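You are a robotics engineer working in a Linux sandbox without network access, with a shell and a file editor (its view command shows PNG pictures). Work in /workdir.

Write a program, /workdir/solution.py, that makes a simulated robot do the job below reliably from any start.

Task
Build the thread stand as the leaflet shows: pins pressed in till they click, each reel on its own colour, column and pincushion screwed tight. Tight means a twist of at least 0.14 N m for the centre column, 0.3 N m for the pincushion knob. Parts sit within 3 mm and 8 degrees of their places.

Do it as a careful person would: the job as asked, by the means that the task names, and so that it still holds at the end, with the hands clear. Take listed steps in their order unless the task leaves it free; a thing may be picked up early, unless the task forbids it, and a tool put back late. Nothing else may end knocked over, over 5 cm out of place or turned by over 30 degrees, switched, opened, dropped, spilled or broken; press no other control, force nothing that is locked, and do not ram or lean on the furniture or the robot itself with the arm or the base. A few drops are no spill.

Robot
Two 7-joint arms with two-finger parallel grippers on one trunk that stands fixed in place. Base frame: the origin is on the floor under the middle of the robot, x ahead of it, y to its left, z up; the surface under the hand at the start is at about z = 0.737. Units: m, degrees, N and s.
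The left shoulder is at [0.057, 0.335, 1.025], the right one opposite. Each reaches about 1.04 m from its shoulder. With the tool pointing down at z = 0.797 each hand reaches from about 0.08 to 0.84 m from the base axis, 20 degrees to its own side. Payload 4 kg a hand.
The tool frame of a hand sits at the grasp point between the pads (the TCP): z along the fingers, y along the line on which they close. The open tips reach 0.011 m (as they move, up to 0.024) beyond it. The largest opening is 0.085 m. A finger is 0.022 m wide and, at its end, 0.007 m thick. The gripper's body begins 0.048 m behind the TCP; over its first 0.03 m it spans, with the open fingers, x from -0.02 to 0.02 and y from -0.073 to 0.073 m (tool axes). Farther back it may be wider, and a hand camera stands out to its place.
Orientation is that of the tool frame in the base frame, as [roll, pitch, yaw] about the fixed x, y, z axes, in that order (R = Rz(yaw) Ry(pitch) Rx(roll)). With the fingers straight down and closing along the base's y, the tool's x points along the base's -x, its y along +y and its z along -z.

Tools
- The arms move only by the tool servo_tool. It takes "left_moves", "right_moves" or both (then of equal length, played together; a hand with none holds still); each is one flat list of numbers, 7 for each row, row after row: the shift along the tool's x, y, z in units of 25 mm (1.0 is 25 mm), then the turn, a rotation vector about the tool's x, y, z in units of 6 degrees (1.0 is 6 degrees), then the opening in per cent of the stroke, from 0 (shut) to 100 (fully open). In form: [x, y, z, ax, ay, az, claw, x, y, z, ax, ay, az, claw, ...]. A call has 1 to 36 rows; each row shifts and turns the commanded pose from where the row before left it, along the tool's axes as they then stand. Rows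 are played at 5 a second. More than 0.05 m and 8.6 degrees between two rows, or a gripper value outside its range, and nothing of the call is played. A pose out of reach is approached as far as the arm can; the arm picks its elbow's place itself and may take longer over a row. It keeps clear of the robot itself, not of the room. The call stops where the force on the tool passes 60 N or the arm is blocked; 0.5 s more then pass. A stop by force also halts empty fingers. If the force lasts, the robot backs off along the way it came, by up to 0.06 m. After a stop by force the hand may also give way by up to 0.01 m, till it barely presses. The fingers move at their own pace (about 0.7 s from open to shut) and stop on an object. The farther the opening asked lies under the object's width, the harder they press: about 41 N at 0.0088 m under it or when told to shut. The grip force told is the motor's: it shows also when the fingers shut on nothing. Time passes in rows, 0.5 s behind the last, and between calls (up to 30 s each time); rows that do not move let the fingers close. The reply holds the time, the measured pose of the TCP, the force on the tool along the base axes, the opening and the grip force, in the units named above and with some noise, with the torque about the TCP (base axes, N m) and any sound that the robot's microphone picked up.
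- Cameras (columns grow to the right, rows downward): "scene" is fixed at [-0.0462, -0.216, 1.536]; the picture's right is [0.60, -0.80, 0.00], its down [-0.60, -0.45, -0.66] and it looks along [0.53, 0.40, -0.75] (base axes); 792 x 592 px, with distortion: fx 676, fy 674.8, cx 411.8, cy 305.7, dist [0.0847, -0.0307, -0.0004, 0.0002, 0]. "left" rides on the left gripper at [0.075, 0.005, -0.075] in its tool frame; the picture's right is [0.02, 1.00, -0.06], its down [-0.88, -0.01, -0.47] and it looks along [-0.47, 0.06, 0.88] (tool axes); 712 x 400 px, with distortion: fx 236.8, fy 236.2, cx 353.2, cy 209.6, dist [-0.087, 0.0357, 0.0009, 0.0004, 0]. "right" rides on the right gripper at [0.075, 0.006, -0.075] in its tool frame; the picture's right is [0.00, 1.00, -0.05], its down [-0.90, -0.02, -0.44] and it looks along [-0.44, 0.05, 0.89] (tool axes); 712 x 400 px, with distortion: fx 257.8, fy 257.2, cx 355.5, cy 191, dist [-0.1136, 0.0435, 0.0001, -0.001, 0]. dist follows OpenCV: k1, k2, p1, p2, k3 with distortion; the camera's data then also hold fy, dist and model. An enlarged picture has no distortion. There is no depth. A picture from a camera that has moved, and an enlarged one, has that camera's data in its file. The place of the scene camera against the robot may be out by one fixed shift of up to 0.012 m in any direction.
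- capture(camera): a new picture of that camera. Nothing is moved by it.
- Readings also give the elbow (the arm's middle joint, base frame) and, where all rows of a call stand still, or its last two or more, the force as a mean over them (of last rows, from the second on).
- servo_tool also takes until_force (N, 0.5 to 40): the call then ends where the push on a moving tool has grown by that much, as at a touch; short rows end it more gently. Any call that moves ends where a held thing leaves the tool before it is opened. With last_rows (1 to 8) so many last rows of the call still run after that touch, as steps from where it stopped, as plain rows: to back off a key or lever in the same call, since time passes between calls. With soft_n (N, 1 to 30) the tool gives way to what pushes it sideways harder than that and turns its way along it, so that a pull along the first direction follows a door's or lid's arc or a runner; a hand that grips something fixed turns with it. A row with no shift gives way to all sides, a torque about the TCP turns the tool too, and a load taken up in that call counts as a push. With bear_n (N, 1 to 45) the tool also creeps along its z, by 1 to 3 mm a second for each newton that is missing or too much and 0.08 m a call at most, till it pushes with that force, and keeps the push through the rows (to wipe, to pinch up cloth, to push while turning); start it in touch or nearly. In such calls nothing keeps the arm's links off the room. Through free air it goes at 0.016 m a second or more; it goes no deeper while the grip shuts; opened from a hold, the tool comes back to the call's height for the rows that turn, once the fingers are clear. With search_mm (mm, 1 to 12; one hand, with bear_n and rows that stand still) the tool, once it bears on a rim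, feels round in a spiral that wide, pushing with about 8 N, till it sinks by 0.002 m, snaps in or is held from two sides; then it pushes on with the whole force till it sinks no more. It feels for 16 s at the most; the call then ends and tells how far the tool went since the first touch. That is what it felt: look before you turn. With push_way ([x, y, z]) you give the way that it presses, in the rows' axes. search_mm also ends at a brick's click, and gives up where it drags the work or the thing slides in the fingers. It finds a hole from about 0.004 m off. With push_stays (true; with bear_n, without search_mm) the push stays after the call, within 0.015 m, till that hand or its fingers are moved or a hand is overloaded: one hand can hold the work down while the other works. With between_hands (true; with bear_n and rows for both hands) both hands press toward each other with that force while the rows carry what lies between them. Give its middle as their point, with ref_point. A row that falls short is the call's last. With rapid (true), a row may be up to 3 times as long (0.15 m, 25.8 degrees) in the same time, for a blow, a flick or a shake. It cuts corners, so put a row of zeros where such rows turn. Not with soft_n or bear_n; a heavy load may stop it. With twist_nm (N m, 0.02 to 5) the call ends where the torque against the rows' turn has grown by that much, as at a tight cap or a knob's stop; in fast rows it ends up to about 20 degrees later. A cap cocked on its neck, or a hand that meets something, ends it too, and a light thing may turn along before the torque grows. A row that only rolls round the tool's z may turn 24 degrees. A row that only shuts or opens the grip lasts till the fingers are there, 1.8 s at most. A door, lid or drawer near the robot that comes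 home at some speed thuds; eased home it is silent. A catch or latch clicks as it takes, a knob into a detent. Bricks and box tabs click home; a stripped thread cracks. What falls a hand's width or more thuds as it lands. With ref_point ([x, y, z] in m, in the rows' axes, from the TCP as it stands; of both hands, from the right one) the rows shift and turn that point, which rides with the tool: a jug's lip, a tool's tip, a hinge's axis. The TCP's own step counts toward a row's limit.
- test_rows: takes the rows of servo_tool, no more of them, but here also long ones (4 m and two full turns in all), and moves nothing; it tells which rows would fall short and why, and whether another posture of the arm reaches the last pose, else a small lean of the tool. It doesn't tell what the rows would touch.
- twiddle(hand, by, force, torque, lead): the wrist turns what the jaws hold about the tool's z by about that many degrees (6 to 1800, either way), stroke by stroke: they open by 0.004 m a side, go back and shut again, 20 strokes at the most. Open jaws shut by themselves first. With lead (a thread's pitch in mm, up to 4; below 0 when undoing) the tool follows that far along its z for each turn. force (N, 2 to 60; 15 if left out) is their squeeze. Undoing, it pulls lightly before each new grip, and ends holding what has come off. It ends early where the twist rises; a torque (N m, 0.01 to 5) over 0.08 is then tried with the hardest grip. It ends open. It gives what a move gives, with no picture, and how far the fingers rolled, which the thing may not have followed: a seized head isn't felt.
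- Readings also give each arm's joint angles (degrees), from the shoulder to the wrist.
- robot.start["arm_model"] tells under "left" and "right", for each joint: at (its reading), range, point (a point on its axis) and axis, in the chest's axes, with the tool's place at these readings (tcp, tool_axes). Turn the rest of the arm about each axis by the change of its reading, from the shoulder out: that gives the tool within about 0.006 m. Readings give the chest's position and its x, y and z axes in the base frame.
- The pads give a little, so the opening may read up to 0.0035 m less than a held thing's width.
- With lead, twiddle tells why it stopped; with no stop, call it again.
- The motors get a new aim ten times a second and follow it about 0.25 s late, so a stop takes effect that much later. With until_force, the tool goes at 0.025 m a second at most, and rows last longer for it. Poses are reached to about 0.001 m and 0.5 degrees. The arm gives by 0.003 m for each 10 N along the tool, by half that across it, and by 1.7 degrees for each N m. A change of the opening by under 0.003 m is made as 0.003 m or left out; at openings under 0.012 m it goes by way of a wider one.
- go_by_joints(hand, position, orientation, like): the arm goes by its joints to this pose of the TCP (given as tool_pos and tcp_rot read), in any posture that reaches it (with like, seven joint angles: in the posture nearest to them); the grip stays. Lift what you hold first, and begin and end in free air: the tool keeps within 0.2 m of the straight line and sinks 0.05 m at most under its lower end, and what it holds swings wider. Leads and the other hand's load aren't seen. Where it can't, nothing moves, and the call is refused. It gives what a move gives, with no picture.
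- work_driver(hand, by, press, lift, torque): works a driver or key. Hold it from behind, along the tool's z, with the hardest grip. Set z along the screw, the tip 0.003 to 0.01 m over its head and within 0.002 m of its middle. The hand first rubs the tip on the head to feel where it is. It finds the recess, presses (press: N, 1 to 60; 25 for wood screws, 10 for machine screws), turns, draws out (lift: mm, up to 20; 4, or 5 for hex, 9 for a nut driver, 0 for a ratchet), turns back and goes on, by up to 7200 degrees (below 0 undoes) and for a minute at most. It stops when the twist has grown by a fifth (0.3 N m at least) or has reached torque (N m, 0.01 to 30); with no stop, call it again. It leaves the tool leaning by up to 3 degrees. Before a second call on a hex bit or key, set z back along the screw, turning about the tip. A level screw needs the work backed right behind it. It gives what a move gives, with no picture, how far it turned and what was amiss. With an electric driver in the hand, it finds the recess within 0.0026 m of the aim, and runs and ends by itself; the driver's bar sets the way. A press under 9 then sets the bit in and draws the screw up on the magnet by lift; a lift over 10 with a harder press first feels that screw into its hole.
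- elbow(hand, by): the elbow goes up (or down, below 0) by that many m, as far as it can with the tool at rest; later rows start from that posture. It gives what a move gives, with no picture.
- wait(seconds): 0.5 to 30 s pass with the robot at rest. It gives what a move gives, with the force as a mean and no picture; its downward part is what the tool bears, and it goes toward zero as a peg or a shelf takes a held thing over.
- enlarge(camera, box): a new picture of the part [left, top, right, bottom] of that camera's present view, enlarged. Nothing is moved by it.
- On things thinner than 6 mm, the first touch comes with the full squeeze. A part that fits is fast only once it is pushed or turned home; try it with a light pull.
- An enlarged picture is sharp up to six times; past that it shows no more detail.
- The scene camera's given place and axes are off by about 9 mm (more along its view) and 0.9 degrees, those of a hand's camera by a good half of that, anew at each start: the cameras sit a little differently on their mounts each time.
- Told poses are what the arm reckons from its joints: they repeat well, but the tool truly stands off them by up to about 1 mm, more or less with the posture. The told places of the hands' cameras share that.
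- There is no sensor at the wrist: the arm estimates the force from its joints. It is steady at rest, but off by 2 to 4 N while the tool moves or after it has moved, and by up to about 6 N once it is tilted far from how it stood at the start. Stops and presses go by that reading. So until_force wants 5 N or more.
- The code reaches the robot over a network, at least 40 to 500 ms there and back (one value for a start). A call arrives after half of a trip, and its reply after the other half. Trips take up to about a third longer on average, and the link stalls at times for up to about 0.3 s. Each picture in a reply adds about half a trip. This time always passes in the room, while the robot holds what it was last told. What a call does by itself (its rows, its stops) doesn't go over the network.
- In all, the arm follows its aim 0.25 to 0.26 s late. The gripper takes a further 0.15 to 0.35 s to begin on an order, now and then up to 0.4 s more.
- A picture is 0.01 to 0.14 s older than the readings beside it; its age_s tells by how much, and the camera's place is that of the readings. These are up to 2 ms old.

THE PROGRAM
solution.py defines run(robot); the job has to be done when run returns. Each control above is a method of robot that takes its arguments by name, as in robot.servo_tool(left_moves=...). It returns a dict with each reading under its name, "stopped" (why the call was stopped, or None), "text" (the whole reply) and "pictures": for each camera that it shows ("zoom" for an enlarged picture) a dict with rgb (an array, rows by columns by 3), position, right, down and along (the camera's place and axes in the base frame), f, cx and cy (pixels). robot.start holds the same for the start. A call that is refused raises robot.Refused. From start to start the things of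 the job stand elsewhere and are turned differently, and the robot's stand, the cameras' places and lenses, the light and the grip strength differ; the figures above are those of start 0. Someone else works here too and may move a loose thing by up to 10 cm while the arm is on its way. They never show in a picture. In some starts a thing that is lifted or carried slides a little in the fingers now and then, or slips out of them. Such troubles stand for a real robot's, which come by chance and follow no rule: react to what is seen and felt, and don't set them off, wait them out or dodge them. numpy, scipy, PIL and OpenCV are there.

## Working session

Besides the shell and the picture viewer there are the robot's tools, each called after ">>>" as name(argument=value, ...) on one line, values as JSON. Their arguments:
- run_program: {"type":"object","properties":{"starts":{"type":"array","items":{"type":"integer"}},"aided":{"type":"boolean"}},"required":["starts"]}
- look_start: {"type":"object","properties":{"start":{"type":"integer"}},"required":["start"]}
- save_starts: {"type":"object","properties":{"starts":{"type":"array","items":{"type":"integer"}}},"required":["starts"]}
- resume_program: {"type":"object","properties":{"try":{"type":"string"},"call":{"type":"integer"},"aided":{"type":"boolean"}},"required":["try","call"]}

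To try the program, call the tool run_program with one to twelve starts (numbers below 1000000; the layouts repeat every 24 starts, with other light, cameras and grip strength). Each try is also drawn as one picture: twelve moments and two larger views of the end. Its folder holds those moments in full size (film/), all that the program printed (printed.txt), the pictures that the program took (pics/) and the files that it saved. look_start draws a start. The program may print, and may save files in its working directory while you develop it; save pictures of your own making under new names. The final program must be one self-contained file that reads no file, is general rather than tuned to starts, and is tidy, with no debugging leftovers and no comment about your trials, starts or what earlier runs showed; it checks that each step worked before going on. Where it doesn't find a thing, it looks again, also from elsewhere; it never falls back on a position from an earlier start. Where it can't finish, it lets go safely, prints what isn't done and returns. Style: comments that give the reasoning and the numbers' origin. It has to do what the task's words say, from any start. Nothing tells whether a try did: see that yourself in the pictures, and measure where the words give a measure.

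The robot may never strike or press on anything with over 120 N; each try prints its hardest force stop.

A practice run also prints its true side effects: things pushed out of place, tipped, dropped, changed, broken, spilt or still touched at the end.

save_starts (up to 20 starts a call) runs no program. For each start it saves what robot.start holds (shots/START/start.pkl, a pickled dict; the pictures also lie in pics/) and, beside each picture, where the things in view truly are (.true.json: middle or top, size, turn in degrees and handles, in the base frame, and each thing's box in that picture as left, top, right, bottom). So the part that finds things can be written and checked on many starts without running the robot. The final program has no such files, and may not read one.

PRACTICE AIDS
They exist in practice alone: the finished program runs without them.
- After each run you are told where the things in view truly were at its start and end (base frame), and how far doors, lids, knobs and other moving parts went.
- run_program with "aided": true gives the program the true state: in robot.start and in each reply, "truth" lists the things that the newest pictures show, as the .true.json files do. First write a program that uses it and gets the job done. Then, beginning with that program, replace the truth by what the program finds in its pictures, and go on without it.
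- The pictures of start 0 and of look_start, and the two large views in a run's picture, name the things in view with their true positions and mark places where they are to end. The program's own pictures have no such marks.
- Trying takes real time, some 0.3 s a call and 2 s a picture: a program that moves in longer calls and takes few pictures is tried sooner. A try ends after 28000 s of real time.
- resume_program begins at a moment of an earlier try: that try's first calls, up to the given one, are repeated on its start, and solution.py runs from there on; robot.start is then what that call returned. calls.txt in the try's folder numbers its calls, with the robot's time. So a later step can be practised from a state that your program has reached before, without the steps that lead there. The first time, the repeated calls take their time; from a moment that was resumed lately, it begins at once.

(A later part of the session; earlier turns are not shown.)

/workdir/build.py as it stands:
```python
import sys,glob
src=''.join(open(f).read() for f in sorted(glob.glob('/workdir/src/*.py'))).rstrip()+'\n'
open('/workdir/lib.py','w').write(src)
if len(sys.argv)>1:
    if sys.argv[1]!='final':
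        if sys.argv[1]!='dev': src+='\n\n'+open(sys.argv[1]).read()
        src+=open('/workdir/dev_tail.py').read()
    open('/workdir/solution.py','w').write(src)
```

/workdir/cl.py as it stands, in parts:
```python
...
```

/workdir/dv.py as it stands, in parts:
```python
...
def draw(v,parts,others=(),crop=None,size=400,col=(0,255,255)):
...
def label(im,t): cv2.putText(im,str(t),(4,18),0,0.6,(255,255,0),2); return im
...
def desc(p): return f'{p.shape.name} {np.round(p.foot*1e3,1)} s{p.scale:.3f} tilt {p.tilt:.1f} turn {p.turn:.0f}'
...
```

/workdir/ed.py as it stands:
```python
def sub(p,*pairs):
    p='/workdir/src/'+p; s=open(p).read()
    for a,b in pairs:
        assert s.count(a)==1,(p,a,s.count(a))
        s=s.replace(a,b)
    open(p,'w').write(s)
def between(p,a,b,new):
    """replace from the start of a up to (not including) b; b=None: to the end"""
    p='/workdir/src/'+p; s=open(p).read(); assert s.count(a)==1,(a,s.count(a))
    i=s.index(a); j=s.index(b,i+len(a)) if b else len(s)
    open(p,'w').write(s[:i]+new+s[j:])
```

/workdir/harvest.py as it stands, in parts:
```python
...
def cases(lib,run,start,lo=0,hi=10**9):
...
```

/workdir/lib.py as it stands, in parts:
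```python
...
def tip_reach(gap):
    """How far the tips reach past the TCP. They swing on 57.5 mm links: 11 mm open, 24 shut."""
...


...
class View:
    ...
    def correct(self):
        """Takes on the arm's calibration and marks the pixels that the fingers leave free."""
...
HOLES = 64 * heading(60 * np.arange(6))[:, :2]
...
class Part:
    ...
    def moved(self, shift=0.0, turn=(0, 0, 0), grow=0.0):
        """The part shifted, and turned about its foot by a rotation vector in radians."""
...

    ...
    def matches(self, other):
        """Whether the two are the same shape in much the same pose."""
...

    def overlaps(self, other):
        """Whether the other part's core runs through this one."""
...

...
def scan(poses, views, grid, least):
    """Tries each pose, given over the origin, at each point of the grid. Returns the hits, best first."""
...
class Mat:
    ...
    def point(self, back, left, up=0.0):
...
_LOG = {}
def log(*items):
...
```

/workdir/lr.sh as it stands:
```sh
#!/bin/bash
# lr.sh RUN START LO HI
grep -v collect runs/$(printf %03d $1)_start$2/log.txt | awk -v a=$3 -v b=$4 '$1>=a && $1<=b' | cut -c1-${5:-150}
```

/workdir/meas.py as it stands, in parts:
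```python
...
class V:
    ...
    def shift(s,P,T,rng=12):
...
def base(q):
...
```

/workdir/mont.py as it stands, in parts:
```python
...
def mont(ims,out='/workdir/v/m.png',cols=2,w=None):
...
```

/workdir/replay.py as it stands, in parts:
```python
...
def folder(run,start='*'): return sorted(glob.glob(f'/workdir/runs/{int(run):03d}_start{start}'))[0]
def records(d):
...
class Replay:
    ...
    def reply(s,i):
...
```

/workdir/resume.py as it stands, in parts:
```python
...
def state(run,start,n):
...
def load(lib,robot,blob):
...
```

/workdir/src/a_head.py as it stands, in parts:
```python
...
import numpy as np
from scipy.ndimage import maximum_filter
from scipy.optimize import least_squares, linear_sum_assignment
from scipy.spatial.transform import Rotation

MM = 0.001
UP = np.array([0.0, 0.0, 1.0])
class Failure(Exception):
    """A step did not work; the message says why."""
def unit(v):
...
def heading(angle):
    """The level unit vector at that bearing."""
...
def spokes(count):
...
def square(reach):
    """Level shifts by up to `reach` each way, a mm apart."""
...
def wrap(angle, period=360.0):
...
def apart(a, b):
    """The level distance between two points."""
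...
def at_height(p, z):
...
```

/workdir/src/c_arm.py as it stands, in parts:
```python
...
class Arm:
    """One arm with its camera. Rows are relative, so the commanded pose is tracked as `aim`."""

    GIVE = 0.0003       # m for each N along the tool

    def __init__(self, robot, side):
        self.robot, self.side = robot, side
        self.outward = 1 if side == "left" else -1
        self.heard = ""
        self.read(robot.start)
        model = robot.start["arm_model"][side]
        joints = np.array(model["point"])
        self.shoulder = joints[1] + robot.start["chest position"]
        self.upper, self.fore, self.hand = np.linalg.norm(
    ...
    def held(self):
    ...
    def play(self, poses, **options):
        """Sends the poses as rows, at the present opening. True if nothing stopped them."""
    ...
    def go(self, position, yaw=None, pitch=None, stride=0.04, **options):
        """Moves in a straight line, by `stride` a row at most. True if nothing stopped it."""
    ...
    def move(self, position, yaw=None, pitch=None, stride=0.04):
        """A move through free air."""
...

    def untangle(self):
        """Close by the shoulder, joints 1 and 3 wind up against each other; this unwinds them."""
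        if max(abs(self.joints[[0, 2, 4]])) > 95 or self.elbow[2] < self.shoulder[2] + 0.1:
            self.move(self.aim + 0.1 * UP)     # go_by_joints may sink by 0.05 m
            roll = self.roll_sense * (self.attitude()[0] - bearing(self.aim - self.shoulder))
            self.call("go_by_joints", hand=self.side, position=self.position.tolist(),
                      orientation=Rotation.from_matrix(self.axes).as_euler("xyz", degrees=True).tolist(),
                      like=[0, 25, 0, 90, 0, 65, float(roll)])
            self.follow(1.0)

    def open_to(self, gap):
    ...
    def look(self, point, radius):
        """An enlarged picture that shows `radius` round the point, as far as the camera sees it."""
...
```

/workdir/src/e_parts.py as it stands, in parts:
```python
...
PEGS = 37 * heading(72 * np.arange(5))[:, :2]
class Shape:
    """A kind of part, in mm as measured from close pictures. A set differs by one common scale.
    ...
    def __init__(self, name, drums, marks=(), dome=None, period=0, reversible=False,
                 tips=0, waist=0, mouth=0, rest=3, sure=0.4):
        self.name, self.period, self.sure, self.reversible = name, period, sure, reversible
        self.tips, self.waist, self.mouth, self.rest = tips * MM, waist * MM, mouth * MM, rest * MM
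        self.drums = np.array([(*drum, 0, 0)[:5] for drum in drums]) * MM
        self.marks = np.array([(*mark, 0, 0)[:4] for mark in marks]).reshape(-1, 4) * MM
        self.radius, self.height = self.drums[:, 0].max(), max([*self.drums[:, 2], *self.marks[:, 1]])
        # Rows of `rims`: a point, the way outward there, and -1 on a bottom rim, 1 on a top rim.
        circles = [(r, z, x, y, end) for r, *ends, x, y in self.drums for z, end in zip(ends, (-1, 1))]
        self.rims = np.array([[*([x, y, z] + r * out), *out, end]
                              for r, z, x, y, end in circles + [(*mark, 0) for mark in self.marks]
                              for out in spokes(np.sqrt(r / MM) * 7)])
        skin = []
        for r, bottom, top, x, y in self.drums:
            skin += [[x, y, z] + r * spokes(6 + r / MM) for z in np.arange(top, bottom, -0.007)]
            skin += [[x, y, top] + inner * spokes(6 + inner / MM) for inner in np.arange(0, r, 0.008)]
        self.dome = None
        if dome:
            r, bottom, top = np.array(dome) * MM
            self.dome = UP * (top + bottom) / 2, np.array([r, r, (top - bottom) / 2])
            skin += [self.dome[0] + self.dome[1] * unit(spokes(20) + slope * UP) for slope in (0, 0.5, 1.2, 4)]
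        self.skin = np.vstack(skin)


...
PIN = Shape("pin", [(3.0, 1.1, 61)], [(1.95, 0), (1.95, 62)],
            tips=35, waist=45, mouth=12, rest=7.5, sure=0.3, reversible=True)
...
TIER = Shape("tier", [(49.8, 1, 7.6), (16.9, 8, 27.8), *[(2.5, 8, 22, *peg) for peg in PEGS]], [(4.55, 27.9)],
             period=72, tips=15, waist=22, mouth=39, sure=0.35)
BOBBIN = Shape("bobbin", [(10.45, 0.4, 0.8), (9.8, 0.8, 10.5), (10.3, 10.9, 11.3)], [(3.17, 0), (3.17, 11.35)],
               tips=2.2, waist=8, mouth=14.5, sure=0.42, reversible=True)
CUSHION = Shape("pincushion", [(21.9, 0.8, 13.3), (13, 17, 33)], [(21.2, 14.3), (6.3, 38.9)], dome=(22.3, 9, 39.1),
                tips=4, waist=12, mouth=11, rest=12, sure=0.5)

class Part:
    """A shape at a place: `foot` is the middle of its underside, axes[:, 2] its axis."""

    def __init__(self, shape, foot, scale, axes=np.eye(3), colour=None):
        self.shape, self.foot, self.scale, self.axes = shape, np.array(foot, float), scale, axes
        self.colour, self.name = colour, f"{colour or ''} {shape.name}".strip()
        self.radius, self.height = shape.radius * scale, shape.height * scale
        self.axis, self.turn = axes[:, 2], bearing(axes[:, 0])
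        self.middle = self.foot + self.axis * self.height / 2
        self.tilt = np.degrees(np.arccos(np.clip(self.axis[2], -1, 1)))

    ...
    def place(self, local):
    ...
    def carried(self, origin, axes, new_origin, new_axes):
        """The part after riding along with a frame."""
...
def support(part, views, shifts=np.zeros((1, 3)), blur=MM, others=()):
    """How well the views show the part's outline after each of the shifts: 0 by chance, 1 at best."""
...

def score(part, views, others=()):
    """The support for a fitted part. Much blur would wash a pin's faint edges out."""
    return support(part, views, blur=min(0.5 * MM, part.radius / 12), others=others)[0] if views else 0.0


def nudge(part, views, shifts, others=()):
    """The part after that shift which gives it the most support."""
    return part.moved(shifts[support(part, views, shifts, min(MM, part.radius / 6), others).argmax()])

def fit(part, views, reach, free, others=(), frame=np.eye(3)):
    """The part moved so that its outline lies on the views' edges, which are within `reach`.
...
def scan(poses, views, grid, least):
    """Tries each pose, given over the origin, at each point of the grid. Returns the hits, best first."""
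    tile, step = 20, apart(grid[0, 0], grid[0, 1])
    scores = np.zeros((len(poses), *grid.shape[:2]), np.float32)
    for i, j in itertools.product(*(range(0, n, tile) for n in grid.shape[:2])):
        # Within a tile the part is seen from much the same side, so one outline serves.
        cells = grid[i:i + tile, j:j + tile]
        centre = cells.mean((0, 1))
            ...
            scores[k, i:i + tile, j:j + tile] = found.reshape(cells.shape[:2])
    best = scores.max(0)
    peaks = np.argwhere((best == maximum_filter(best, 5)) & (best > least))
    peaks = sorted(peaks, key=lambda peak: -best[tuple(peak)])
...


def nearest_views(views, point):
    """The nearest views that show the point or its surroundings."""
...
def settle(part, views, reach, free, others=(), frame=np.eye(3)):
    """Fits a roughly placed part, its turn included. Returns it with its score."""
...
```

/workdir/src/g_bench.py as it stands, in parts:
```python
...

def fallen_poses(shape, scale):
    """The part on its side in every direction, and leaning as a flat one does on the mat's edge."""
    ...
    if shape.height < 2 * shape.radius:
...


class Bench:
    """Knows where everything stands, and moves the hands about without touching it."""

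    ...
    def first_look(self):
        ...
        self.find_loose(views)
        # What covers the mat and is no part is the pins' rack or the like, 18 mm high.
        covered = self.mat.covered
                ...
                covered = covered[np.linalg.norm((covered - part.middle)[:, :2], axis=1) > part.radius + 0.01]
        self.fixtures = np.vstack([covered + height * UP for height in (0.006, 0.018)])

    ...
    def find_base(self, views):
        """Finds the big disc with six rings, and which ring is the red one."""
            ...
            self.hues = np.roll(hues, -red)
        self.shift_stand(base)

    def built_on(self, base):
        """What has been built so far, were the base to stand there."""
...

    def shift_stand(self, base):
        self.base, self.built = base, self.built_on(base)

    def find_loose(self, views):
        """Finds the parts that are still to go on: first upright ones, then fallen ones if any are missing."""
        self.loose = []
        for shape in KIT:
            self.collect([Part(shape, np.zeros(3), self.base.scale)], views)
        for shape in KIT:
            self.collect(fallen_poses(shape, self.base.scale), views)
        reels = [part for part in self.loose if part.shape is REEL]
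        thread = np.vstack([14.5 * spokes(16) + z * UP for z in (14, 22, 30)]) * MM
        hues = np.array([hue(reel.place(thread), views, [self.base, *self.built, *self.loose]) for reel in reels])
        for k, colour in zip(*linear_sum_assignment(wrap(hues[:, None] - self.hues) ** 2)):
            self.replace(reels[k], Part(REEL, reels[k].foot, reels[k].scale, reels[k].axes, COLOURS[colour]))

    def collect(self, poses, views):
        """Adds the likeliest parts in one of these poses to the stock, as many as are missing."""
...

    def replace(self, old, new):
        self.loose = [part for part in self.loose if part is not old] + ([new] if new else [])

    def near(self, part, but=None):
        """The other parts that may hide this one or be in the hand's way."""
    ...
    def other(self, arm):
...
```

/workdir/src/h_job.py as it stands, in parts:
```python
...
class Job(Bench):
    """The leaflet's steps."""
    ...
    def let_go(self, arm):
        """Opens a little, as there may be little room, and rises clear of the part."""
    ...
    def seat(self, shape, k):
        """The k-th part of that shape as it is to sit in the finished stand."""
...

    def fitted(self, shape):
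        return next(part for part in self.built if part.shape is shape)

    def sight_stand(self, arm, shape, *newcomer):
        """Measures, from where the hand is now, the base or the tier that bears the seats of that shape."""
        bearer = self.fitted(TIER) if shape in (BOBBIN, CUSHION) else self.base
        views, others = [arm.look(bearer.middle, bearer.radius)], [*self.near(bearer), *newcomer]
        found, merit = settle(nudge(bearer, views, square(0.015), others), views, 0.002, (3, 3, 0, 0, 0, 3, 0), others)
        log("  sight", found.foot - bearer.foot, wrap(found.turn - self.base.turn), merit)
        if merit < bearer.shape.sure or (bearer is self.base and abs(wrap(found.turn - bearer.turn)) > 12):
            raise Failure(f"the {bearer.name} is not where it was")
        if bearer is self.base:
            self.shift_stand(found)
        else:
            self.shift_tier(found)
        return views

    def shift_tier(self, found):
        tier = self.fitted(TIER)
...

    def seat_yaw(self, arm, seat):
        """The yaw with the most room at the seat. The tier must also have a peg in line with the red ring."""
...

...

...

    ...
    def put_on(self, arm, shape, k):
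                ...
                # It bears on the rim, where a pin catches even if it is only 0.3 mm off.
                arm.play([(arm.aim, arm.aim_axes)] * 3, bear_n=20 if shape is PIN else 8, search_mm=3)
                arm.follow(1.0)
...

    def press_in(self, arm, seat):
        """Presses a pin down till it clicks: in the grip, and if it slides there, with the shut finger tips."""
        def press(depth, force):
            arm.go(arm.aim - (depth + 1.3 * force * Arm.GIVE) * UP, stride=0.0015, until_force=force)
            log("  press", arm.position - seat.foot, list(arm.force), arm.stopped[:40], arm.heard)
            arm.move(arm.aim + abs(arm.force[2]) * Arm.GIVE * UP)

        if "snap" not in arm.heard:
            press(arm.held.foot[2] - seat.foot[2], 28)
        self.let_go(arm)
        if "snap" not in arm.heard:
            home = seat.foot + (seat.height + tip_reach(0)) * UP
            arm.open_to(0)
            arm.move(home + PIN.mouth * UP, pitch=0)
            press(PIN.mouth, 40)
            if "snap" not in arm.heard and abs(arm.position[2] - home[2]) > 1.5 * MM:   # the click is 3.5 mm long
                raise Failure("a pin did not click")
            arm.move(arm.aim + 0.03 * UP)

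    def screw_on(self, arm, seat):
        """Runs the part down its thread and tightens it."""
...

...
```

View /workdir/v/m.png

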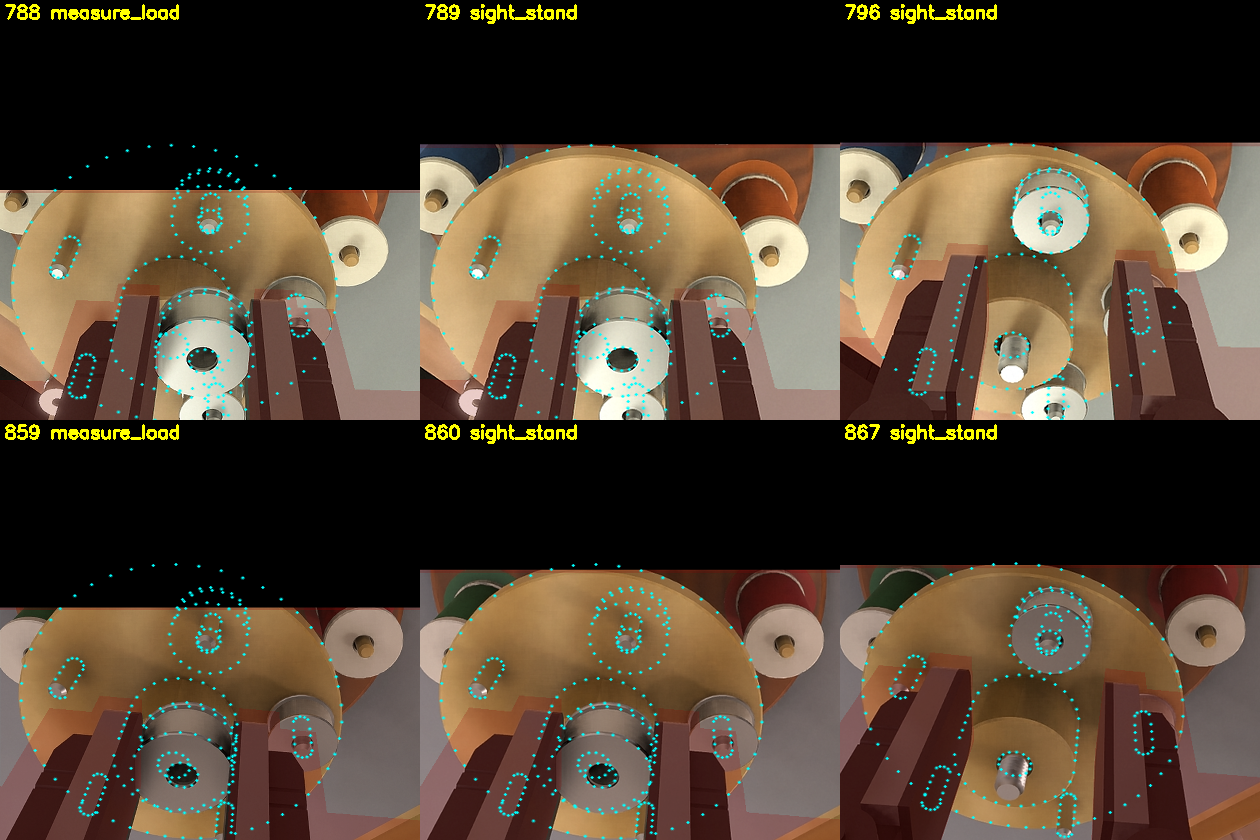

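```bash
cd /workdir && for a in "22 84 89 column" "22 296 300 pin" "22 525 529 yellow" "11 126 130 pin" "11 562 568 blue" "11 953 958 bobbin" "15 226 230 pin"; do echo "== $a"; python3 cl.py 20 $a | cut -c1-150; done; ./lr.sh 20 5 670 690; python3 cl.py 20 5 682 688 pin | cut -c1-130;  ./lr.sh 20 22 1080 1093; python3 cl.py 20 22 1087 1092 tier | cut -c1-130
```

```text
== 22 84 89 column
84 servo 4 d-39.3  [595.9 -59.1 908.7] [-2.  3.  0.] gap24.8  
85 servo 4 d-3.7  [584.  -50.  908.6] [-1.  0. -1.] gap24.8  
86 servo 4 d38.1  [583.8 -50.1 869.2] [-3.  3.  1.] gap17.6  
87 look []
88 servo 3 d14.5  [583.2 -50.4 868.8] [-7.  7. 21.] gap7.1  
89 servo 2 d0.0  [583.7 -50.4 868.8] [-2.  2.  1.] gap14.0  
== 22 296 300 pin
296 servo 11 d41.5 {'until_force': 8} [689.  417.2 815.9] [-1.  2.  2.] gap15.5  
297 servo 4 d3.8 {'until_force': 7} [689.3 417.  812.8] [-1.  2.  2.] gap15.5  
298 servo 2 d0.0  [689.3 417.1 812.9] [-1.  2.  2.] gap5.6  
299 servo 6 d-30.0  [689.8 416.3 842.6] [-1.  3.  1.] gap0.0 row 6 (left hand): the held thing left the tool; the commanded pose is now the measured o
300 servo 2 d0.0  [689.7 416.3 842.6] [-1.  3.  1.] gap14.0  
== 22 525 529 yellow
525 servo 6 d-30.0  [505.7 404.2 827.5] [-1.  3. -1.] gap29.5  
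526 look [([0.505, 0.404, 0.804], 0)]
527 servo 6 d-91.4  [505.8 404.3 919.3] [-2.  2.  1.] gap29.5  
528 servo 10 d-0.0  [571.8 217.5 919.5] [-2.  3.  0.] gap0.0 row 6 (left hand): the held thing left the tool; the commanded pose is now the measured o
529 servo 2 d0.0  [571.8 217.5 919.9] [-2.  2. -0.] gap14.0  
== 11 126 130 pin
126 servo 11 d40.9 {'until_force': 8} [508.5 298.1 807.4] [-1.  1. -0.] gap16.0  
127 servo 5 d4.2 {'until_force': 7} [508.6 298.  803.4] [-1.  1. -0.] gap16.0  
128 servo 2 d0.0  [508.6 298.  803.6] [-1.  1. -0.] gap5.6  
129 servo 6 d-30.0  [508.8 298.6 833.1] [-2.  2.  0.] gap0.0 row 6 (left hand): the held thing left the tool; the commanded pose is now the measured o
130 servo 2 d0.0  [508.7 298.6 833. ] [-2.  2.  0.] gap14.0  
== 11 562 568 blue
562 servo 5 d4.0 {'until_force': 7} [326.7 418.2 787.8] [-1.  2. -0.] gap39.6  
563 servo 2 d0.0  [326.9 418.3 788. ] [-1.  2.  0.] gap29.3  
564 servo 6 d-30.0  [327.3 418.6 817.7] [-2.  0. -1.] gap29.3  
565 look [([0.327, 0.419, 0.796], 0)]
566 servo 5 d-71.5  [327.1 419.1 889.3] [-1.  1. -0.] gap29.3  
567 servo 10 d-0.3  [359.3 207.3 889. ] [-2.  1.  1.] gap0.0 row 7 (left hand): the held thing left the tool; the commanded pose is now the measured o
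568 servo 2 d0.0  [359.1 207.7 888.9] [-2.  1.  1.] gap14.0  
== 11 953 958 bobbin
953 servo 6 d-11.0  [425.2 516.2 961. ] [-0.  1. -2.] gap85.2  
954 look [([0.433, 0.101, 0.861], 0)]
955 servo 5 d-64.0  [ 425.5  515.4 1026.6] [-1.  0. -0.] gap85.2  
956 servo 14 d2.8  [ 440.6  475.7 1025.4] [-3.  2.  1.] gap85.2  
957 servo 22 d3.9  [ 407.2 -295.  1026.6] [0. 2. 0.] gap0.0 row 17 (right hand): the held thing left the tool; the commanded pose is now the measured 
958 servo 2 d0.0  [ 440.6  475.7 1025.4] [-2.  1.  1.] gap85.2  
== 15 226 230 pin
226 servo 2 d0.0  [611.7 326.5 797. ] [-1.  2.  0.] gap5.6  
227 servo 6 d-30.0  [612.4 326.5 827.1] [-1.  2. -1.] gap5.6  
228 look [([0.613, 0.327, 0.799], 0)]
229 servo 5 d-65.3  [611.8 326.1 892.7] [-1.  1. -0.] gap0.0 row 5 (left hand): the held thing left the tool; the commanded pose is now the measured o
230 servo 2 d0.0  [611.8 326.  892.8] [-1.  1.  0.] gap13.9  
681 inspect pin (367.9 123.6 752.5) s0.960 tilt87.9 0.491 (-2.2 -8.9 -0.1) [0.427 0.658 0.399]
681 pick left -4.53 -104 -25
687   gap -0.00576 (-0.0 -0.6 1.3) 
688 TROUBLE the fingers did not get the pin
682 servo 3 d-3.8  [371.3 136.7 807.7] [ 1.  2. -0.] gap15.6  
683 servo 3 d4.5  [371.3 136.9 802.5] [ 0.  1. -0.] gap15.6  
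684 servo 2 d0.0  [371.5 136.7 802.7] [0. 2. 0.] gap15.6  
685 servo 7 d19.4 {'until_force': 8} [371.1 137.6 781. ] [ 1.  2. -1.] gap15.6  
686 servo 4 d3.4 {'until_force': 7} [371.8 136.5 778.7] [0. 2. 4.] gap15.6  
687 servo 2 d0.0  [371.3 136.2 778.4] [-0.  2.  3.] gap0.0  
688 servo 2 d0.0  [371.6 136.  778.7] [ 1.  2. -0.] gap16.0  
1080   load (0.1 -0.2 -0.0) [0.466 0.464] (0.0 -0.2 0.0) -0.324
1084 STEP bobbin 1
1084   square 13.7
1084 pick left 0 -21.9 0
1091   gap -0.0253 (1.7 2.2 4.1) 
1092 TROUBLE the fingers did not get the tier
1087 servo 3 d9.9  [557.  134.6 933.8] [-1.  2.  1.] gap42.8  
1088 servo 2 d0.0  [557.2 134.5 934.2] [-1.  2.  1.] gap42.8  
1089 servo 7 d24.2 {'until_force': 8} [556.7 134.  909.7] [-1.  2.  2.] gap42.8  
1090 servo 5 d4.2 {'until_force': 7} [557.  134.  905.8] [-1.  3.  3.] gap42.8  
1091 servo 2 d0.0  [558.4 136.1 909.4] [0. 4. 7.] gap7.1  
1092 servo 2 d0.0  [558.4 136.2 909.4] [-1.  1.  1.] gap42.8  
```

```bash
cd /workdir && cat > tl.py <<'E'
"""python3 tl.py RUN START name: tilted things over time"""
import sys,numpy as np
from replay import *
R=records(folder(sys.argv[1],sys.argv[2])); last=[]; t=0
for n,(name,k,r) in enumerate(R):
    if isinstance(r,str): continue
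    t=r.get('time',t)
    if name=='enlarge':
      for x in r.get('truth') or []:
        if sys.argv[3] in x['name'] and 12<x['tilt']<168 and all(np.linalg.norm(np.subtract(x['centre'],c))>float(sys.argv[4]) for c in last):
            last.append(x['centre']); print(n,'t%.0f'%t,x['name'][:6],np.round(np.array(x['centre'])*1e3).astype(int),x['tilt'],end='; ')
print()
E
python3 tl.py 20 5 "spool pin" .003; python3 tl.py 20 15 "spool pin" .003;python3 tl.py 20 22 "reel" .02; python3 tl.py 20 11 "reel" .01; python3 tl.py 20 11 "wound" .003; grep -h "inspect pin\|gap" runs/020_start5/log.txt | tail -8 | cut -c1-120; python3 - <<'E'
from dv import *
R=Replay(folder(20,5)); ims=[]
for n in range(670,770):
    if R.R[n][0]=='enlarge' and (673<n<682 or 752<n<762): ims.append(label(R.reply(n)['pictures']['zoom']['rgb'],n))
mont(ims,cols=3,w=480)
E
```

```text
267 t583 spool  [588 510 944] 20; 271 t587 spool  [504 202 945] 24; 275 t592 spool  [598 340 946] 25; 281 t599 spool  [627 339 945] 24; 285 t604 spool  [561 200 945] 25; 328 t689 spool  [460 465 755] 90; 
238 t594 spool  [587 338 751] 108; 479 t1092 spool  [468 173 834] 106; 501 t1134 spool  [493 173 765] 90; 
3 t4 blue c [590 622 759] 90; 537 t1030 yellow [513 287 768] 90; 603 t1158 yellow [514 286 798] 90; 689 t1309 blue c [590 622 789] 90; 

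1115 t2164 wound  [384  34 941] 163; 1119 t2171 wound  [ 443 -119  941] 163; 
681 inspect pin (367.9 123.6 752.5) s0.960 tilt87.9 0.491 (-2.2 -8.9 -0.1) [0.427 0.658 0.399]
687   gap -0.00576 (-0.0 -0.6 1.3) 
760 inspect pin (443.1 410.5 754.6) s0.960 tilt92.2 0.445 (0.9 8.5 0.2) [0.492 0.508 0.355]
766   gap -0.00576 (1.7 -0.4 1.9) 
839 inspect pin (368.0 123.5 752.1) s0.960 tilt87.5 0.51 (-2.2 -9.0 -0.8) [0.432 0.653 0.449]
845   gap -0.00576 (0.3 -0.7 1.7) 
917 inspect pin (367.9 123.3 752.3) s0.961 tilt87.5 0.491 (-1.7 -8.9 0.2) [0.428 0.635 0.422]
923   gap -0.00576 (1.0 -0.8 1.4) 
```

View /workdir/v/m.png

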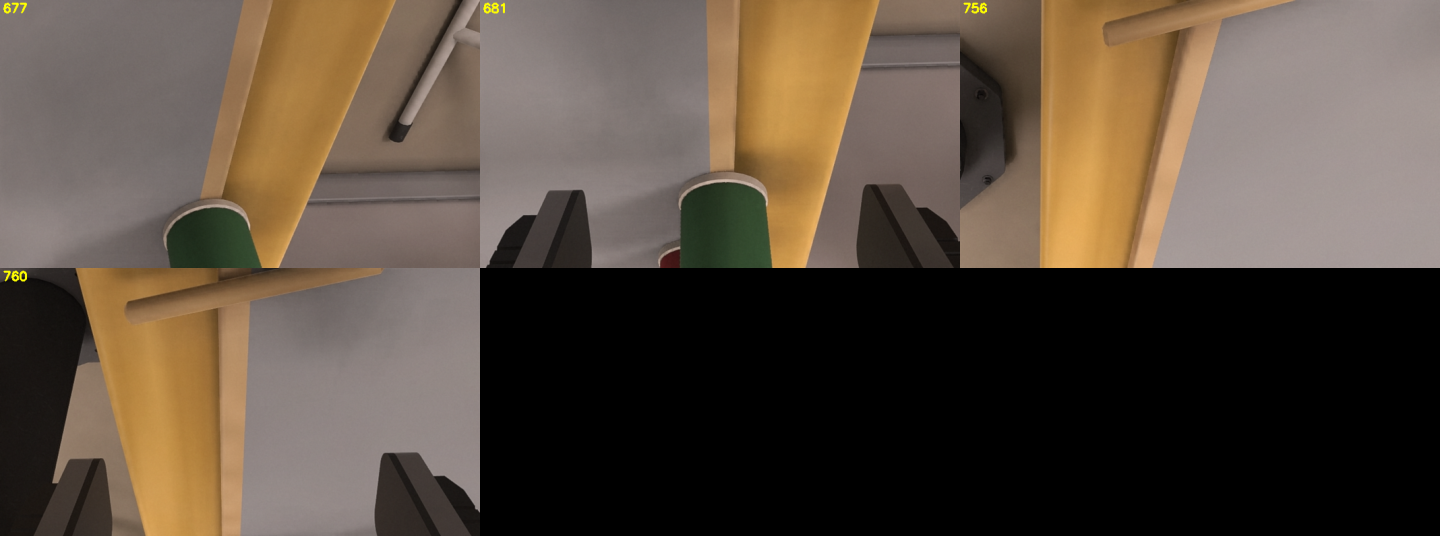

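```bash
cd /workdir && cp -r src src_v020 && python3 - <<'E'
from ed import *
sub('c_arm.py',('''    GIVE = 0.0003       # m for each N along the tool

''',''),
('''    def untangle(self):''','''    def press(self, point, force):
        """Bears straight down over the point with nearly that force, and eases off again."""
        # The arm yields, the more the farther it reaches, and a third as much outward as upward.
        reach = at_height(point - self.shoulder, 0)
        give = force * (0.3 + reach @ reach) * MM * (UP + unit(reach) / 3)
        end = at_height(point, self.position[2]) - give
        # A side load jams a pin in its hole; somewhere on a small circle there is none.
        path = [*np.linspace(end + give, end, 10), *(end + 0.002 * spokes(8)), end]
        self.play([(position, self.aim_axes) for position in path])
        log("  press", self.position - point, list(self.force), self.stopped[:40], self.heard)
        self.go(at_height(point, self.position[2]), stride=0.008)

    def untangle(self):'''))
sub('e_parts.py',
('''        skin = []
        for r, bottom, top, x, y in self.drums:
            skin += [[x, y, z] + r * spokes(6 + r / MM) for z in np.arange(top, bottom, -0.007)]
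''','''        skin = [np.zeros(3)]
        for r, bottom, top, x, y in self.drums:
            skin += [[x, y, z] + r * spokes(6 + r / MM) for z in [*np.arange(top, bottom, -0.007), bottom]]
'''),
('''

class Part:''','''

def laden_tier(count):
    """The tier and that many bobbins as one shape: they show its turn far better than its thin pegs."""
    bobbins = [BOBBIN.drums / MM + [0, 8, 8, *peg] for peg in PEGS[:count]]
    return Shape("tier", np.vstack([TIER.drums / MM, *bobbins]), period=TIER.period, sure=TIER.sure)


class Part:'''),
('''    """The support for a fitted part. Much blur would wash a pin's faint edges out."""
    return support(part, views, blur=min(0.5 * MM, part.radius / 12), others=others)[0] if views else 0.0
''','''    """The support for a fitted part. Much blur would wash a pin's faint edges out."""
    if not views:
        return 0.0
    shifts = np.array([np.zeros(3), *run_ons(part)])
    here, *beyond = support(part, views, shifts, min(0.5 * MM, part.radius / 12), others)
    return here - max([0, *beyond])
'''),
('''def score(part''','''def run_ons(part):
    """Shifts at which support counts against a part: a board's edge looks like a lying pin, but runs on."""
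    return [way * part.height * part.axis for way in (-1, 1) if part.shape is PIN and abs(part.axis[2]) < 0.5]


def score(part'''),
('''    best = scores.max(0)
''','''    to_cells = np.array([grid[1, 0] - grid[0, 0], grid[0, 1] - grid[0, 0]])[:, :2] / step ** 2
    for pose, found in zip(poses, scores):
        found -= np.max([0 * found, *(ndimage.shift(found, to_cells @ by[:2], order=1) for by in run_ons(pose))], 0)
    best = scores.max(0)
'''),
('best == maximum_filter(best, 5)','best == ndimage.maximum_filter(best, 5)'))
sub('a_head.py',('from scipy.ndimage import maximum_filter','from scipy import ndimage'))
between('h_job.py','    def press_in(self','    def screw_on','''    def press_in(self, arm, seat):
        """Presses a pin down till it clicks: in the grip, and if it slides there, with the shut finger tips."""
        if "snap" not in arm.heard:
            arm.press(arm.position + seat.foot - arm.held.place(PIN.waist * UP), 34)
        self.let_go(arm)
        if "snap" in arm.heard:
            return
        home = seat.foot + (seat.height + tip_reach(0)) * UP
        arm.open_to(0)
        arm.move(home + PIN.mouth * UP, pitch=0)
        arm.go(home, stride=0.0015, until_force=5)
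        for force in (42, 50, 56):      # a push fit may take 42 N; the arm stops at 60
            arm.press(home, force)
            if "snap" in arm.heard or arm.position[2] < home[2] + MM:   # the catch holds it 3.5 mm higher
                return arm.move(arm.aim + 0.03 * UP)
        raise Failure("a pin did not click")

''')
sub('h_job.py',('bear_n=20 if shape is PIN else 8, search_mm=3','bear_n=10 if shape is PIN else 8, search_mm=3'))
between('h_job.py','    def sight_stand(self','    def seat_yaw','''    def sight_stand(self, arm, shape, *newcomer):
        """Measures, from where the hand is now, the base or the tier that bears the seats of that shape."""
        bearer = self.fitted(TIER) if shape in (BOBBIN, CUSHION) else self.base
        views = [arm.look(bearer.middle, bearer.radius)]
        self.remeasure(bearer, views, *newcomer)
        return views

''')
sub('h_job.py',('''    def fitted(self, shape):
        return next(part for part in self.built if part.shape is shape)

''',''))
sub('g_bench.py',('''    def shift_stand(self, base):
        self.base, self.built = base, self.built_on(base)
''','''    def fitted(self, shape):
        return next((part for part in self.built if part.shape is shape), None)

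    def remeasure(self, bearer, views, *newcomer):
        """Brings the place and turn of the base or the tier up to date, with all that is on it."""
        body, others = bearer, [*self.near(bearer), *newcomer]
        if bearer.shape is TIER:
            bobbins = [part for part in self.built + list(newcomer)
                       if part.shape is BOBBIN and part.foot[2] < bearer.middle[2]]
            body = Part(laden_tier(len(bobbins)), bearer.foot, bearer.scale, bearer.axes)
            others = [part for part in others if part not in bobbins]
        found, merit = settle(nudge(body, views, square(0.015), others), views, 0.002, (3, 3, 0, 0, 0, 3, 0), others)
        log("  sight", found.foot - bearer.foot, wrap(found.turn - self.base.turn), merit)
        if merit < bearer.shape.sure:
            raise Failure(f"the {bearer.name} is not where it was")
        self.base, *self.built = [part.carried(bearer.foot, bearer.axes, found.foot, found.axes)
                                  if part.foot[2] >= bearer.foot[2] else part for part in [self.base, *self.built]]
'''),
('''        self.shift_stand(base)
''','''        self.base, self.built = base, self.built_on(base)
        if tier := self.fitted(TIER):
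            self.remeasure(tier, nearest_views(views, tier.middle))
'''))
E
python3 build.py dev; cat > t14.py <<'E'
from dv import *
from harvest import cases
import sys,io
for run,st,lo in eval(sys.argv[1]):
  out=[]; prev=None
  for v in cases(lib,run,st,lo):
    if v.chain[0]!='sight_stand' or not any(p.shape is TIER for p in v.built): continue
    J=Job.__new__(Job); J.base,J.built,J.loose=v.base,v.built,v.loose; lib._LOG['file']=f=io.StringIO()
    k=sum(p.shape is BOBBIN for p in v.built); t0=J.fitted(TIER)
    new=[v.held] if v.held else [J.seat(BOBBIN,k)] if v.chain[1]=='attempt' else []
    try: J.remeasure(t0,[v],*new)
    except Failure as e: print(e)
    t=J.fitted(TIER); g=fit(t,[v],MM,(1,1,0,0,0,1,0),[*J.near(t),*new]); peg=np.r_[PEGS[min(k,4)],22]*MM
    T={x['name']:x['yaw'] for x in v.truth}
    out.append(f"{v.n}{v.chain[1][0]} {wrap(t.turn-J.base.turn):.1f}/{wrap(T.get('bobbin tier',np.nan)-T.get('thread stand base',np.nan),72):.0f} s{f.getvalue().split()[-1][:4]} d{apart(t.place(peg),g.place(peg))*1e3:.1f}")
  print(st,' | '.join(out))
E
export OMP_NUM_THREADS=1; (python3 t14.py "[(19,8,540),(20,11,700)]" > /tmp/a.txt & python3 t14.py "[(19,13,590),(20,22,780)]" > /tmp/b.txt; wait); cat /tmp/a.txt /tmp/b.txt
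```

```text
8 567o -3.2/-3 s0.57 d0.0 | 574a -4.0/-4 s0.64 d0.2 | 596o -3.8/-4 s0.54 d0.2 | 603a -3.8/-4 s0.62 d0.2 | 623o -3.7/-4 s0.53 d0.1 | 630a -4.3/-4 s0.58 d0.7 | 652o -4.7/-4 s0.55 d0.1 | 659a -4.6/-5 s0.60 d0.3 | 681o -4.9/-5 s0.58 d0.3 | 688a -4.5/-4 s0.62 d0.2 | 711o -4.3/-4 s0.64 d0.1
11 733o -0.5/0 s0.54 d0.0 | 740a -0.7/0 s0.58 d0.1 | 760o -0.6/0 s0.52 d0.2 | 768a -0.4/0 s0.60 d0.2 | 789o -0.8/0 s0.56 d0.2 | 796a -1.0/-1 s0.59 d0.2 | 866s 7.3/8 s0.61 d0.1 | 876s -0.1/0 s0.61 d0.1 | 898o -0.2/0 s0.50 d0.2 | 908o -5.1/-5 s0.52 d0.6 | 918o -17.0/-7 s0.39 d0.0
13 618o -0.0/0 s0.61 d0.0 | 625a 0.1/0 s0.57 d0.1 | 646o -0.1/0 s0.57 d0.1 | 653a -0.1/0 s0.58 d0.1 | 673o -0.2/0 s0.57 d0.1 | 680a 0.9/0 s0.60 d0.4 | 723o 0.9/0 s0.58 d0.1 | 730a -0.1/0 s0.64 d0.0 | 779o 0.1/0 s0.61 d0.4 | 786a -0.3/-1 s0.60 d0.1 | 834o -0.3/-1 s0.63 d0.1
22 832o -0.6/-1 s0.58 d0.0 | 839a -0.7/-1 s0.57 d0.3 | 860o -1.1/-1 s0.56 d0.1 | 867a -1.9/-2 s0.62 d0.3 | 935s -8.2/-8 s0.60 d0.3 | 945s -0.8/-1 s0.59 d0.0 | 993o -0.7/-1 s0.52 d0.2
```

```bash
cd /workdir && python3 - <<'E'
from ed import *
between('g_bench.py','def fallen_poses','class Bench','''def tilted_poses(shape, scale, tilt):
    """The part tilted in every direction. It lies with its middle, or leans with its low edge, on the origin."""
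    span = 1 if tilt == 0 else 180 if tilt == 90 and shape.reversible else 360
    poses = []
    for way in np.arange(0, span, 8 if shape.height > 0.05 else 20):
        pose = Part(shape, np.zeros(3), scale).moved(turn=heading(way + 90) * np.radians(tilt))
        lowest = min(pose.skin, key=lambda point: point[2])
        poses.append(pose.moved(-(lowest if tilt % 90 else at_height(pose.middle, lowest[2]))))
    return poses


def leans(shape):
    """The tilts at which a part may lean on something, 7 mm apart at its far end; the flattest first."""
    step = np.degrees(0.007 / max(shape.height, 2 * shape.radius))
    slopes = np.arange(step, 85, step)[:10]
    return slopes if shape.height < 2 * shape.radius else 90 - slopes


''')
between('g_bench.py','    def find_loose(self','        reels = [part','''    def find_loose(self, views):
        """Finds the parts that are still to go on: where they were, else upright, on their side or leaning."""
        before, self.loose = self.loose, []
        for part in before:
            self.collect(part.shape, [part], views)
        for shape, tilt in [*itertools.product(KIT, [0]), *itertools.product(KIT, [90]),
                            *((shape, tilt) for shape in KIT for tilt in leans(shape))]:
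            if self.missing(shape):
                ground = self.ground(np.clip(shape.radius / 6, 0.002, 0.005))
                hits = scan(tilted_poses(shape, self.base.scale, tilt), views, ground, 0.6 * shape.sure)
                self.collect(shape, hits, views)
''')
between('g_bench.py','    def collect(self','    def replace','''    def missing(self, shape):
        held = [arm.load for arm in self.arms if arm.load]
        return KIT[shape] - sum(part.shape is shape for part in self.built + self.loose + held)

    def ground(self, step):
        """A grid of points on all that a part may rest on: table, mat, rack, base and tier."""
        grid = self.mat.ground(step)
        grid[KDTree(self.fixtures).query(grid + RACK * UP)[0] < 0.003, 2] += RACK
        for part, height in ((self.base, 24), (self.fitted(TIER), 8)):
            if part:
                on_it = np.linalg.norm((grid - part.foot)[..., :2], axis=-1) < part.radius
                grid[on_it, 2] = part.place(height * MM * UP)[2]
        return grid

    def collect(self, shape, hits, views):
        """Fits the hits and adds the likeliest to the stock, as many as are missing."""
        known = [self.base, *self.built, *self.loose]
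        rings = self.base.place(np.c_[HOLES, np.zeros(6)] * MM)     # a ring looks much like a bobbin from above
        hits = [hit for hit in hits if not any(part.overlaps(hit) for part in known)
                and (hit.tilt > 30 or min(apart(hit.middle, ring) for ring in rings) > 0.008)]
        found = [settle(hit, nearest_views(views, hit.middle), 0.003, (3, 3, 3, 3, 3, 3, 0), self.near(hit))
                 for hit in hits[:self.missing(shape) + 12]]
        for part, merit in sorted(found, key=lambda hit: -hit[1]):
            log("collect", part, merit)
            # There are many more fallen poses than upright ones to fit by chance.
            if (self.missing(shape) and merit > shape.sure + 0.08 * (part.tilt > 10)
                    and not any(other.overlaps(part) for other in self.loose)
                    and not any(part.matches(phantom) for phantom in self.phantoms)):
                self.loose.append(part)

''')
sub('g_bench.py',('''for height in (0.006, 0.018)])''','''for height in (RACK / 3, RACK)])'''),
('''is the pins' rack or the like, 18 mm high.''','''is the pins' rack or the like.'''),
('''KIT = {''','''RACK = 0.018        # height of the rack that the pins come in
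KIT = {'''))
sub('a_head.py',('from scipy.spatial.transform','from scipy.spatial import KDTree\nfrom scipy.spatial.transform'))
E
python3 build.py dev; cat > t15.py <<'E'
"""stock taking offline: python3 t15.py RUN START LO HI (job state from call STATE)"""
from dv import *
import resume,sys,io
run,st,lo,hi,at=map(int,sys.argv[1:6])
R=Replay(folder(run,st)); J=resume.load(lib,R,resume.state(run,st,at)); J.phantoms=[]
arms,V=R.views(lib,lo,hi+1)
for a in J.arms: arms[a.side].mount_error=a.mount_error; a.load=None
for v in V: v.correct()
for k in range(int(sys.argv[6])): J.built.append(J.seat(PIN,k))
lib._LOG['file']=f=io.StringIO(); t=time.time(); J.find_base(V)
oc=J.collect
def col(shape,hits,views):
    f.truncate(0); f.seek(0); oc(shape,hits,views); L=f.getvalue().strip().split('\n')
    if len(hits)>1: print('%.0fs'%(time.time()-t),len(hits),' |'.join(l[7:].replace('s0.9','s').replace('tilt','t') for l in L[:3]),flush=True)
J.collect=col; J.find_loose(V)
print(len(V),[desc(p) for p in J.loose if p.tilt>10])
E
export OMP_NUM_THREADS=1; (timeout 550 python3 t15.py 20 15 231 287 120 1 > /tmp/a.txt 2>&1 & timeout 550 python3 t15.py 20 5 612 670 167 4 > /tmp/b.txt 2>&1; wait); cat /tmp/a.txt /tmp/b.txt
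```

```text
replay ended: Diverged('call 121: enlarge vs None')
7s 18  bobbin (576.8 -14.7 744.0) s56 t3.2 0.296 | bobbin (296.0 72.6 732.5) s56 t10.1 0.296 | bobbin (275.1 -77.6 733.2) s56 t6.7 0.265
9s 13  pin (191.3 -413.8 732.6) s56 t2.4 0.258 | pin (193.7 -409.4 734.2) s56 t2.0 0.228 | pin (648.1 682.8 725.9) s56 t2.7 0.218
36s 43  bobbin (276.5 -78.8 739.8) s56 t90.1 0.462 | bobbin (299.6 71.0 739.7) s56 t92.2 0.437 | bobbin (318.1 160.6 753.8) s56 t97.5 0.398
101s 415  pin (612.8 326.7 753.4) s56 t97.1 0.543 | pin (605.3 -307.9 741.3) s56 t91.8 0.337 | pin (302.7 22.1 736.8) s56 t88.2 0.299
149s 47  bobbin (293.8 71.6 733.9) s56 t24.5 0.333 | bobbin (294.7 73.3 734.5) s56 t22.4 0.312 | bobbin (298.3 72.0 733.6) s56 t22.4 0.307
200s 37  bobbin (562.3 222.5 762.0) s56 t25.4 0.42 | bobbin (397.6 765.5 736.9) s56 t37.9 0.399 | bobbin (559.8 115.8 767.3) s56 t29.8 0.335
253s 218  bobbin (745.2 721.4 735.0) s56 t56.9 0.547 | bobbin (648.8 97.8 744.4) s56 t60.5 0.545 | bobbin (739.3 722.8 734.2) s56 t56.6 0.531
24 ['pin [612.8 326.7 753.4] s0.956 tilt 97.1 turn 88', 'bobbin [745.2 721.4 735. ] s0.956 tilt 56.9 turn -3', 'bobbin [648.8  97.8 744.4] s0.956 tilt 60.5 turn 0']
6s 29  pin (194.5 -412.3 743.1) s58 t1.6 0.272 | pin (758.0 626.2 741.5) s58 t3.7 0.261 | pin (761.5 636.6 740.8) s58 t2.9 0.239
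71s 431  pin (562.8 106.7 779.5) s58 t90.5 0.582 | pin (431.2 465.7 754.5) s58 t86.2 0.509 | pin (369.3 128.8 753.0) s58 t89.8 0.465
24 ['pin [562.8 106.7 779.5] s0.958 tilt 90.5 turn -85', 'pin [431.2 465.7 754.5] s0.958 tilt 86.2 turn -1']
```

```bash
cd /workdir && cat > t16.py <<'E'
from dv import *
import resume,sys,io
R=Replay(folder(20,15)); J=resume.load(lib,R,resume.state(20,15,120))
arms,V=R.views(lib,231,288)
for a in J.arms: arms[a.side].mount_error=a.mount_error
for v in V: v.correct()
ims=[]
for xy,tilt in (((.271,-.077),90),((.294,.073),90),((.745,.721),57),((.649,.098),57)):
    g=J.ground(0.002); i,j=np.unravel_index(np.linalg.norm(g[...,:2]-xy,axis=-1).argmin(),g.shape[:2])
    h=scan(tilted_poses(BOBBIN,J.base.scale,tilt),V,g[max(0,i-10):i+10,j-10:j+10],0.1)[0]; N=nearest_views(V,h.middle)
    p,sc=settle(h,N,0.003,(3,3,3,3,3,3,0)); print(desc(p),sc,[round(score(p,[v]),2) for v in N])
    ims+=[draw(v,p,crop=0.022,size=200) for v in (N*8)[:7]]
mont(ims,cols=7)
E
python3 t16.py
```

```text
bobbin [276.5 -78.8 739.8] s0.956 tilt 90.1 turn 76 0.4624867395507988 [np.float64(0.45), np.float64(0.44), np.float64(0.52), np.float64(0.47), np.float64(0.47), np.float64(0.46), np.float64(0.49), np.float64(0.39)]
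bobbin [299.6  71.  739.7] s0.956 tilt 92.2 turn 80 0.43728145308396776 [np.float64(0.45), np.float64(0.47), np.float64(0.48), np.float64(0.14), np.float64(0.48), np.float64(0.5), np.float64(0.42), np.float64(0.56)]
bobbin [726.1 721.5 739.5] s0.956 tilt 54.5 turn -4 0.3902658106605617 [np.float64(0.39), np.float64(0.02)]
bobbin [647.3  86.8 744.4] s0.956 tilt 60.7 turn 0 0.5433101364414061 [np.float64(0.0), np.float64(0.29), np.float64(0.04), np.float64(0.62), np.float64(0.71), np.float64(0.32), np.float64(0.73), np.float64(0.0)]
```

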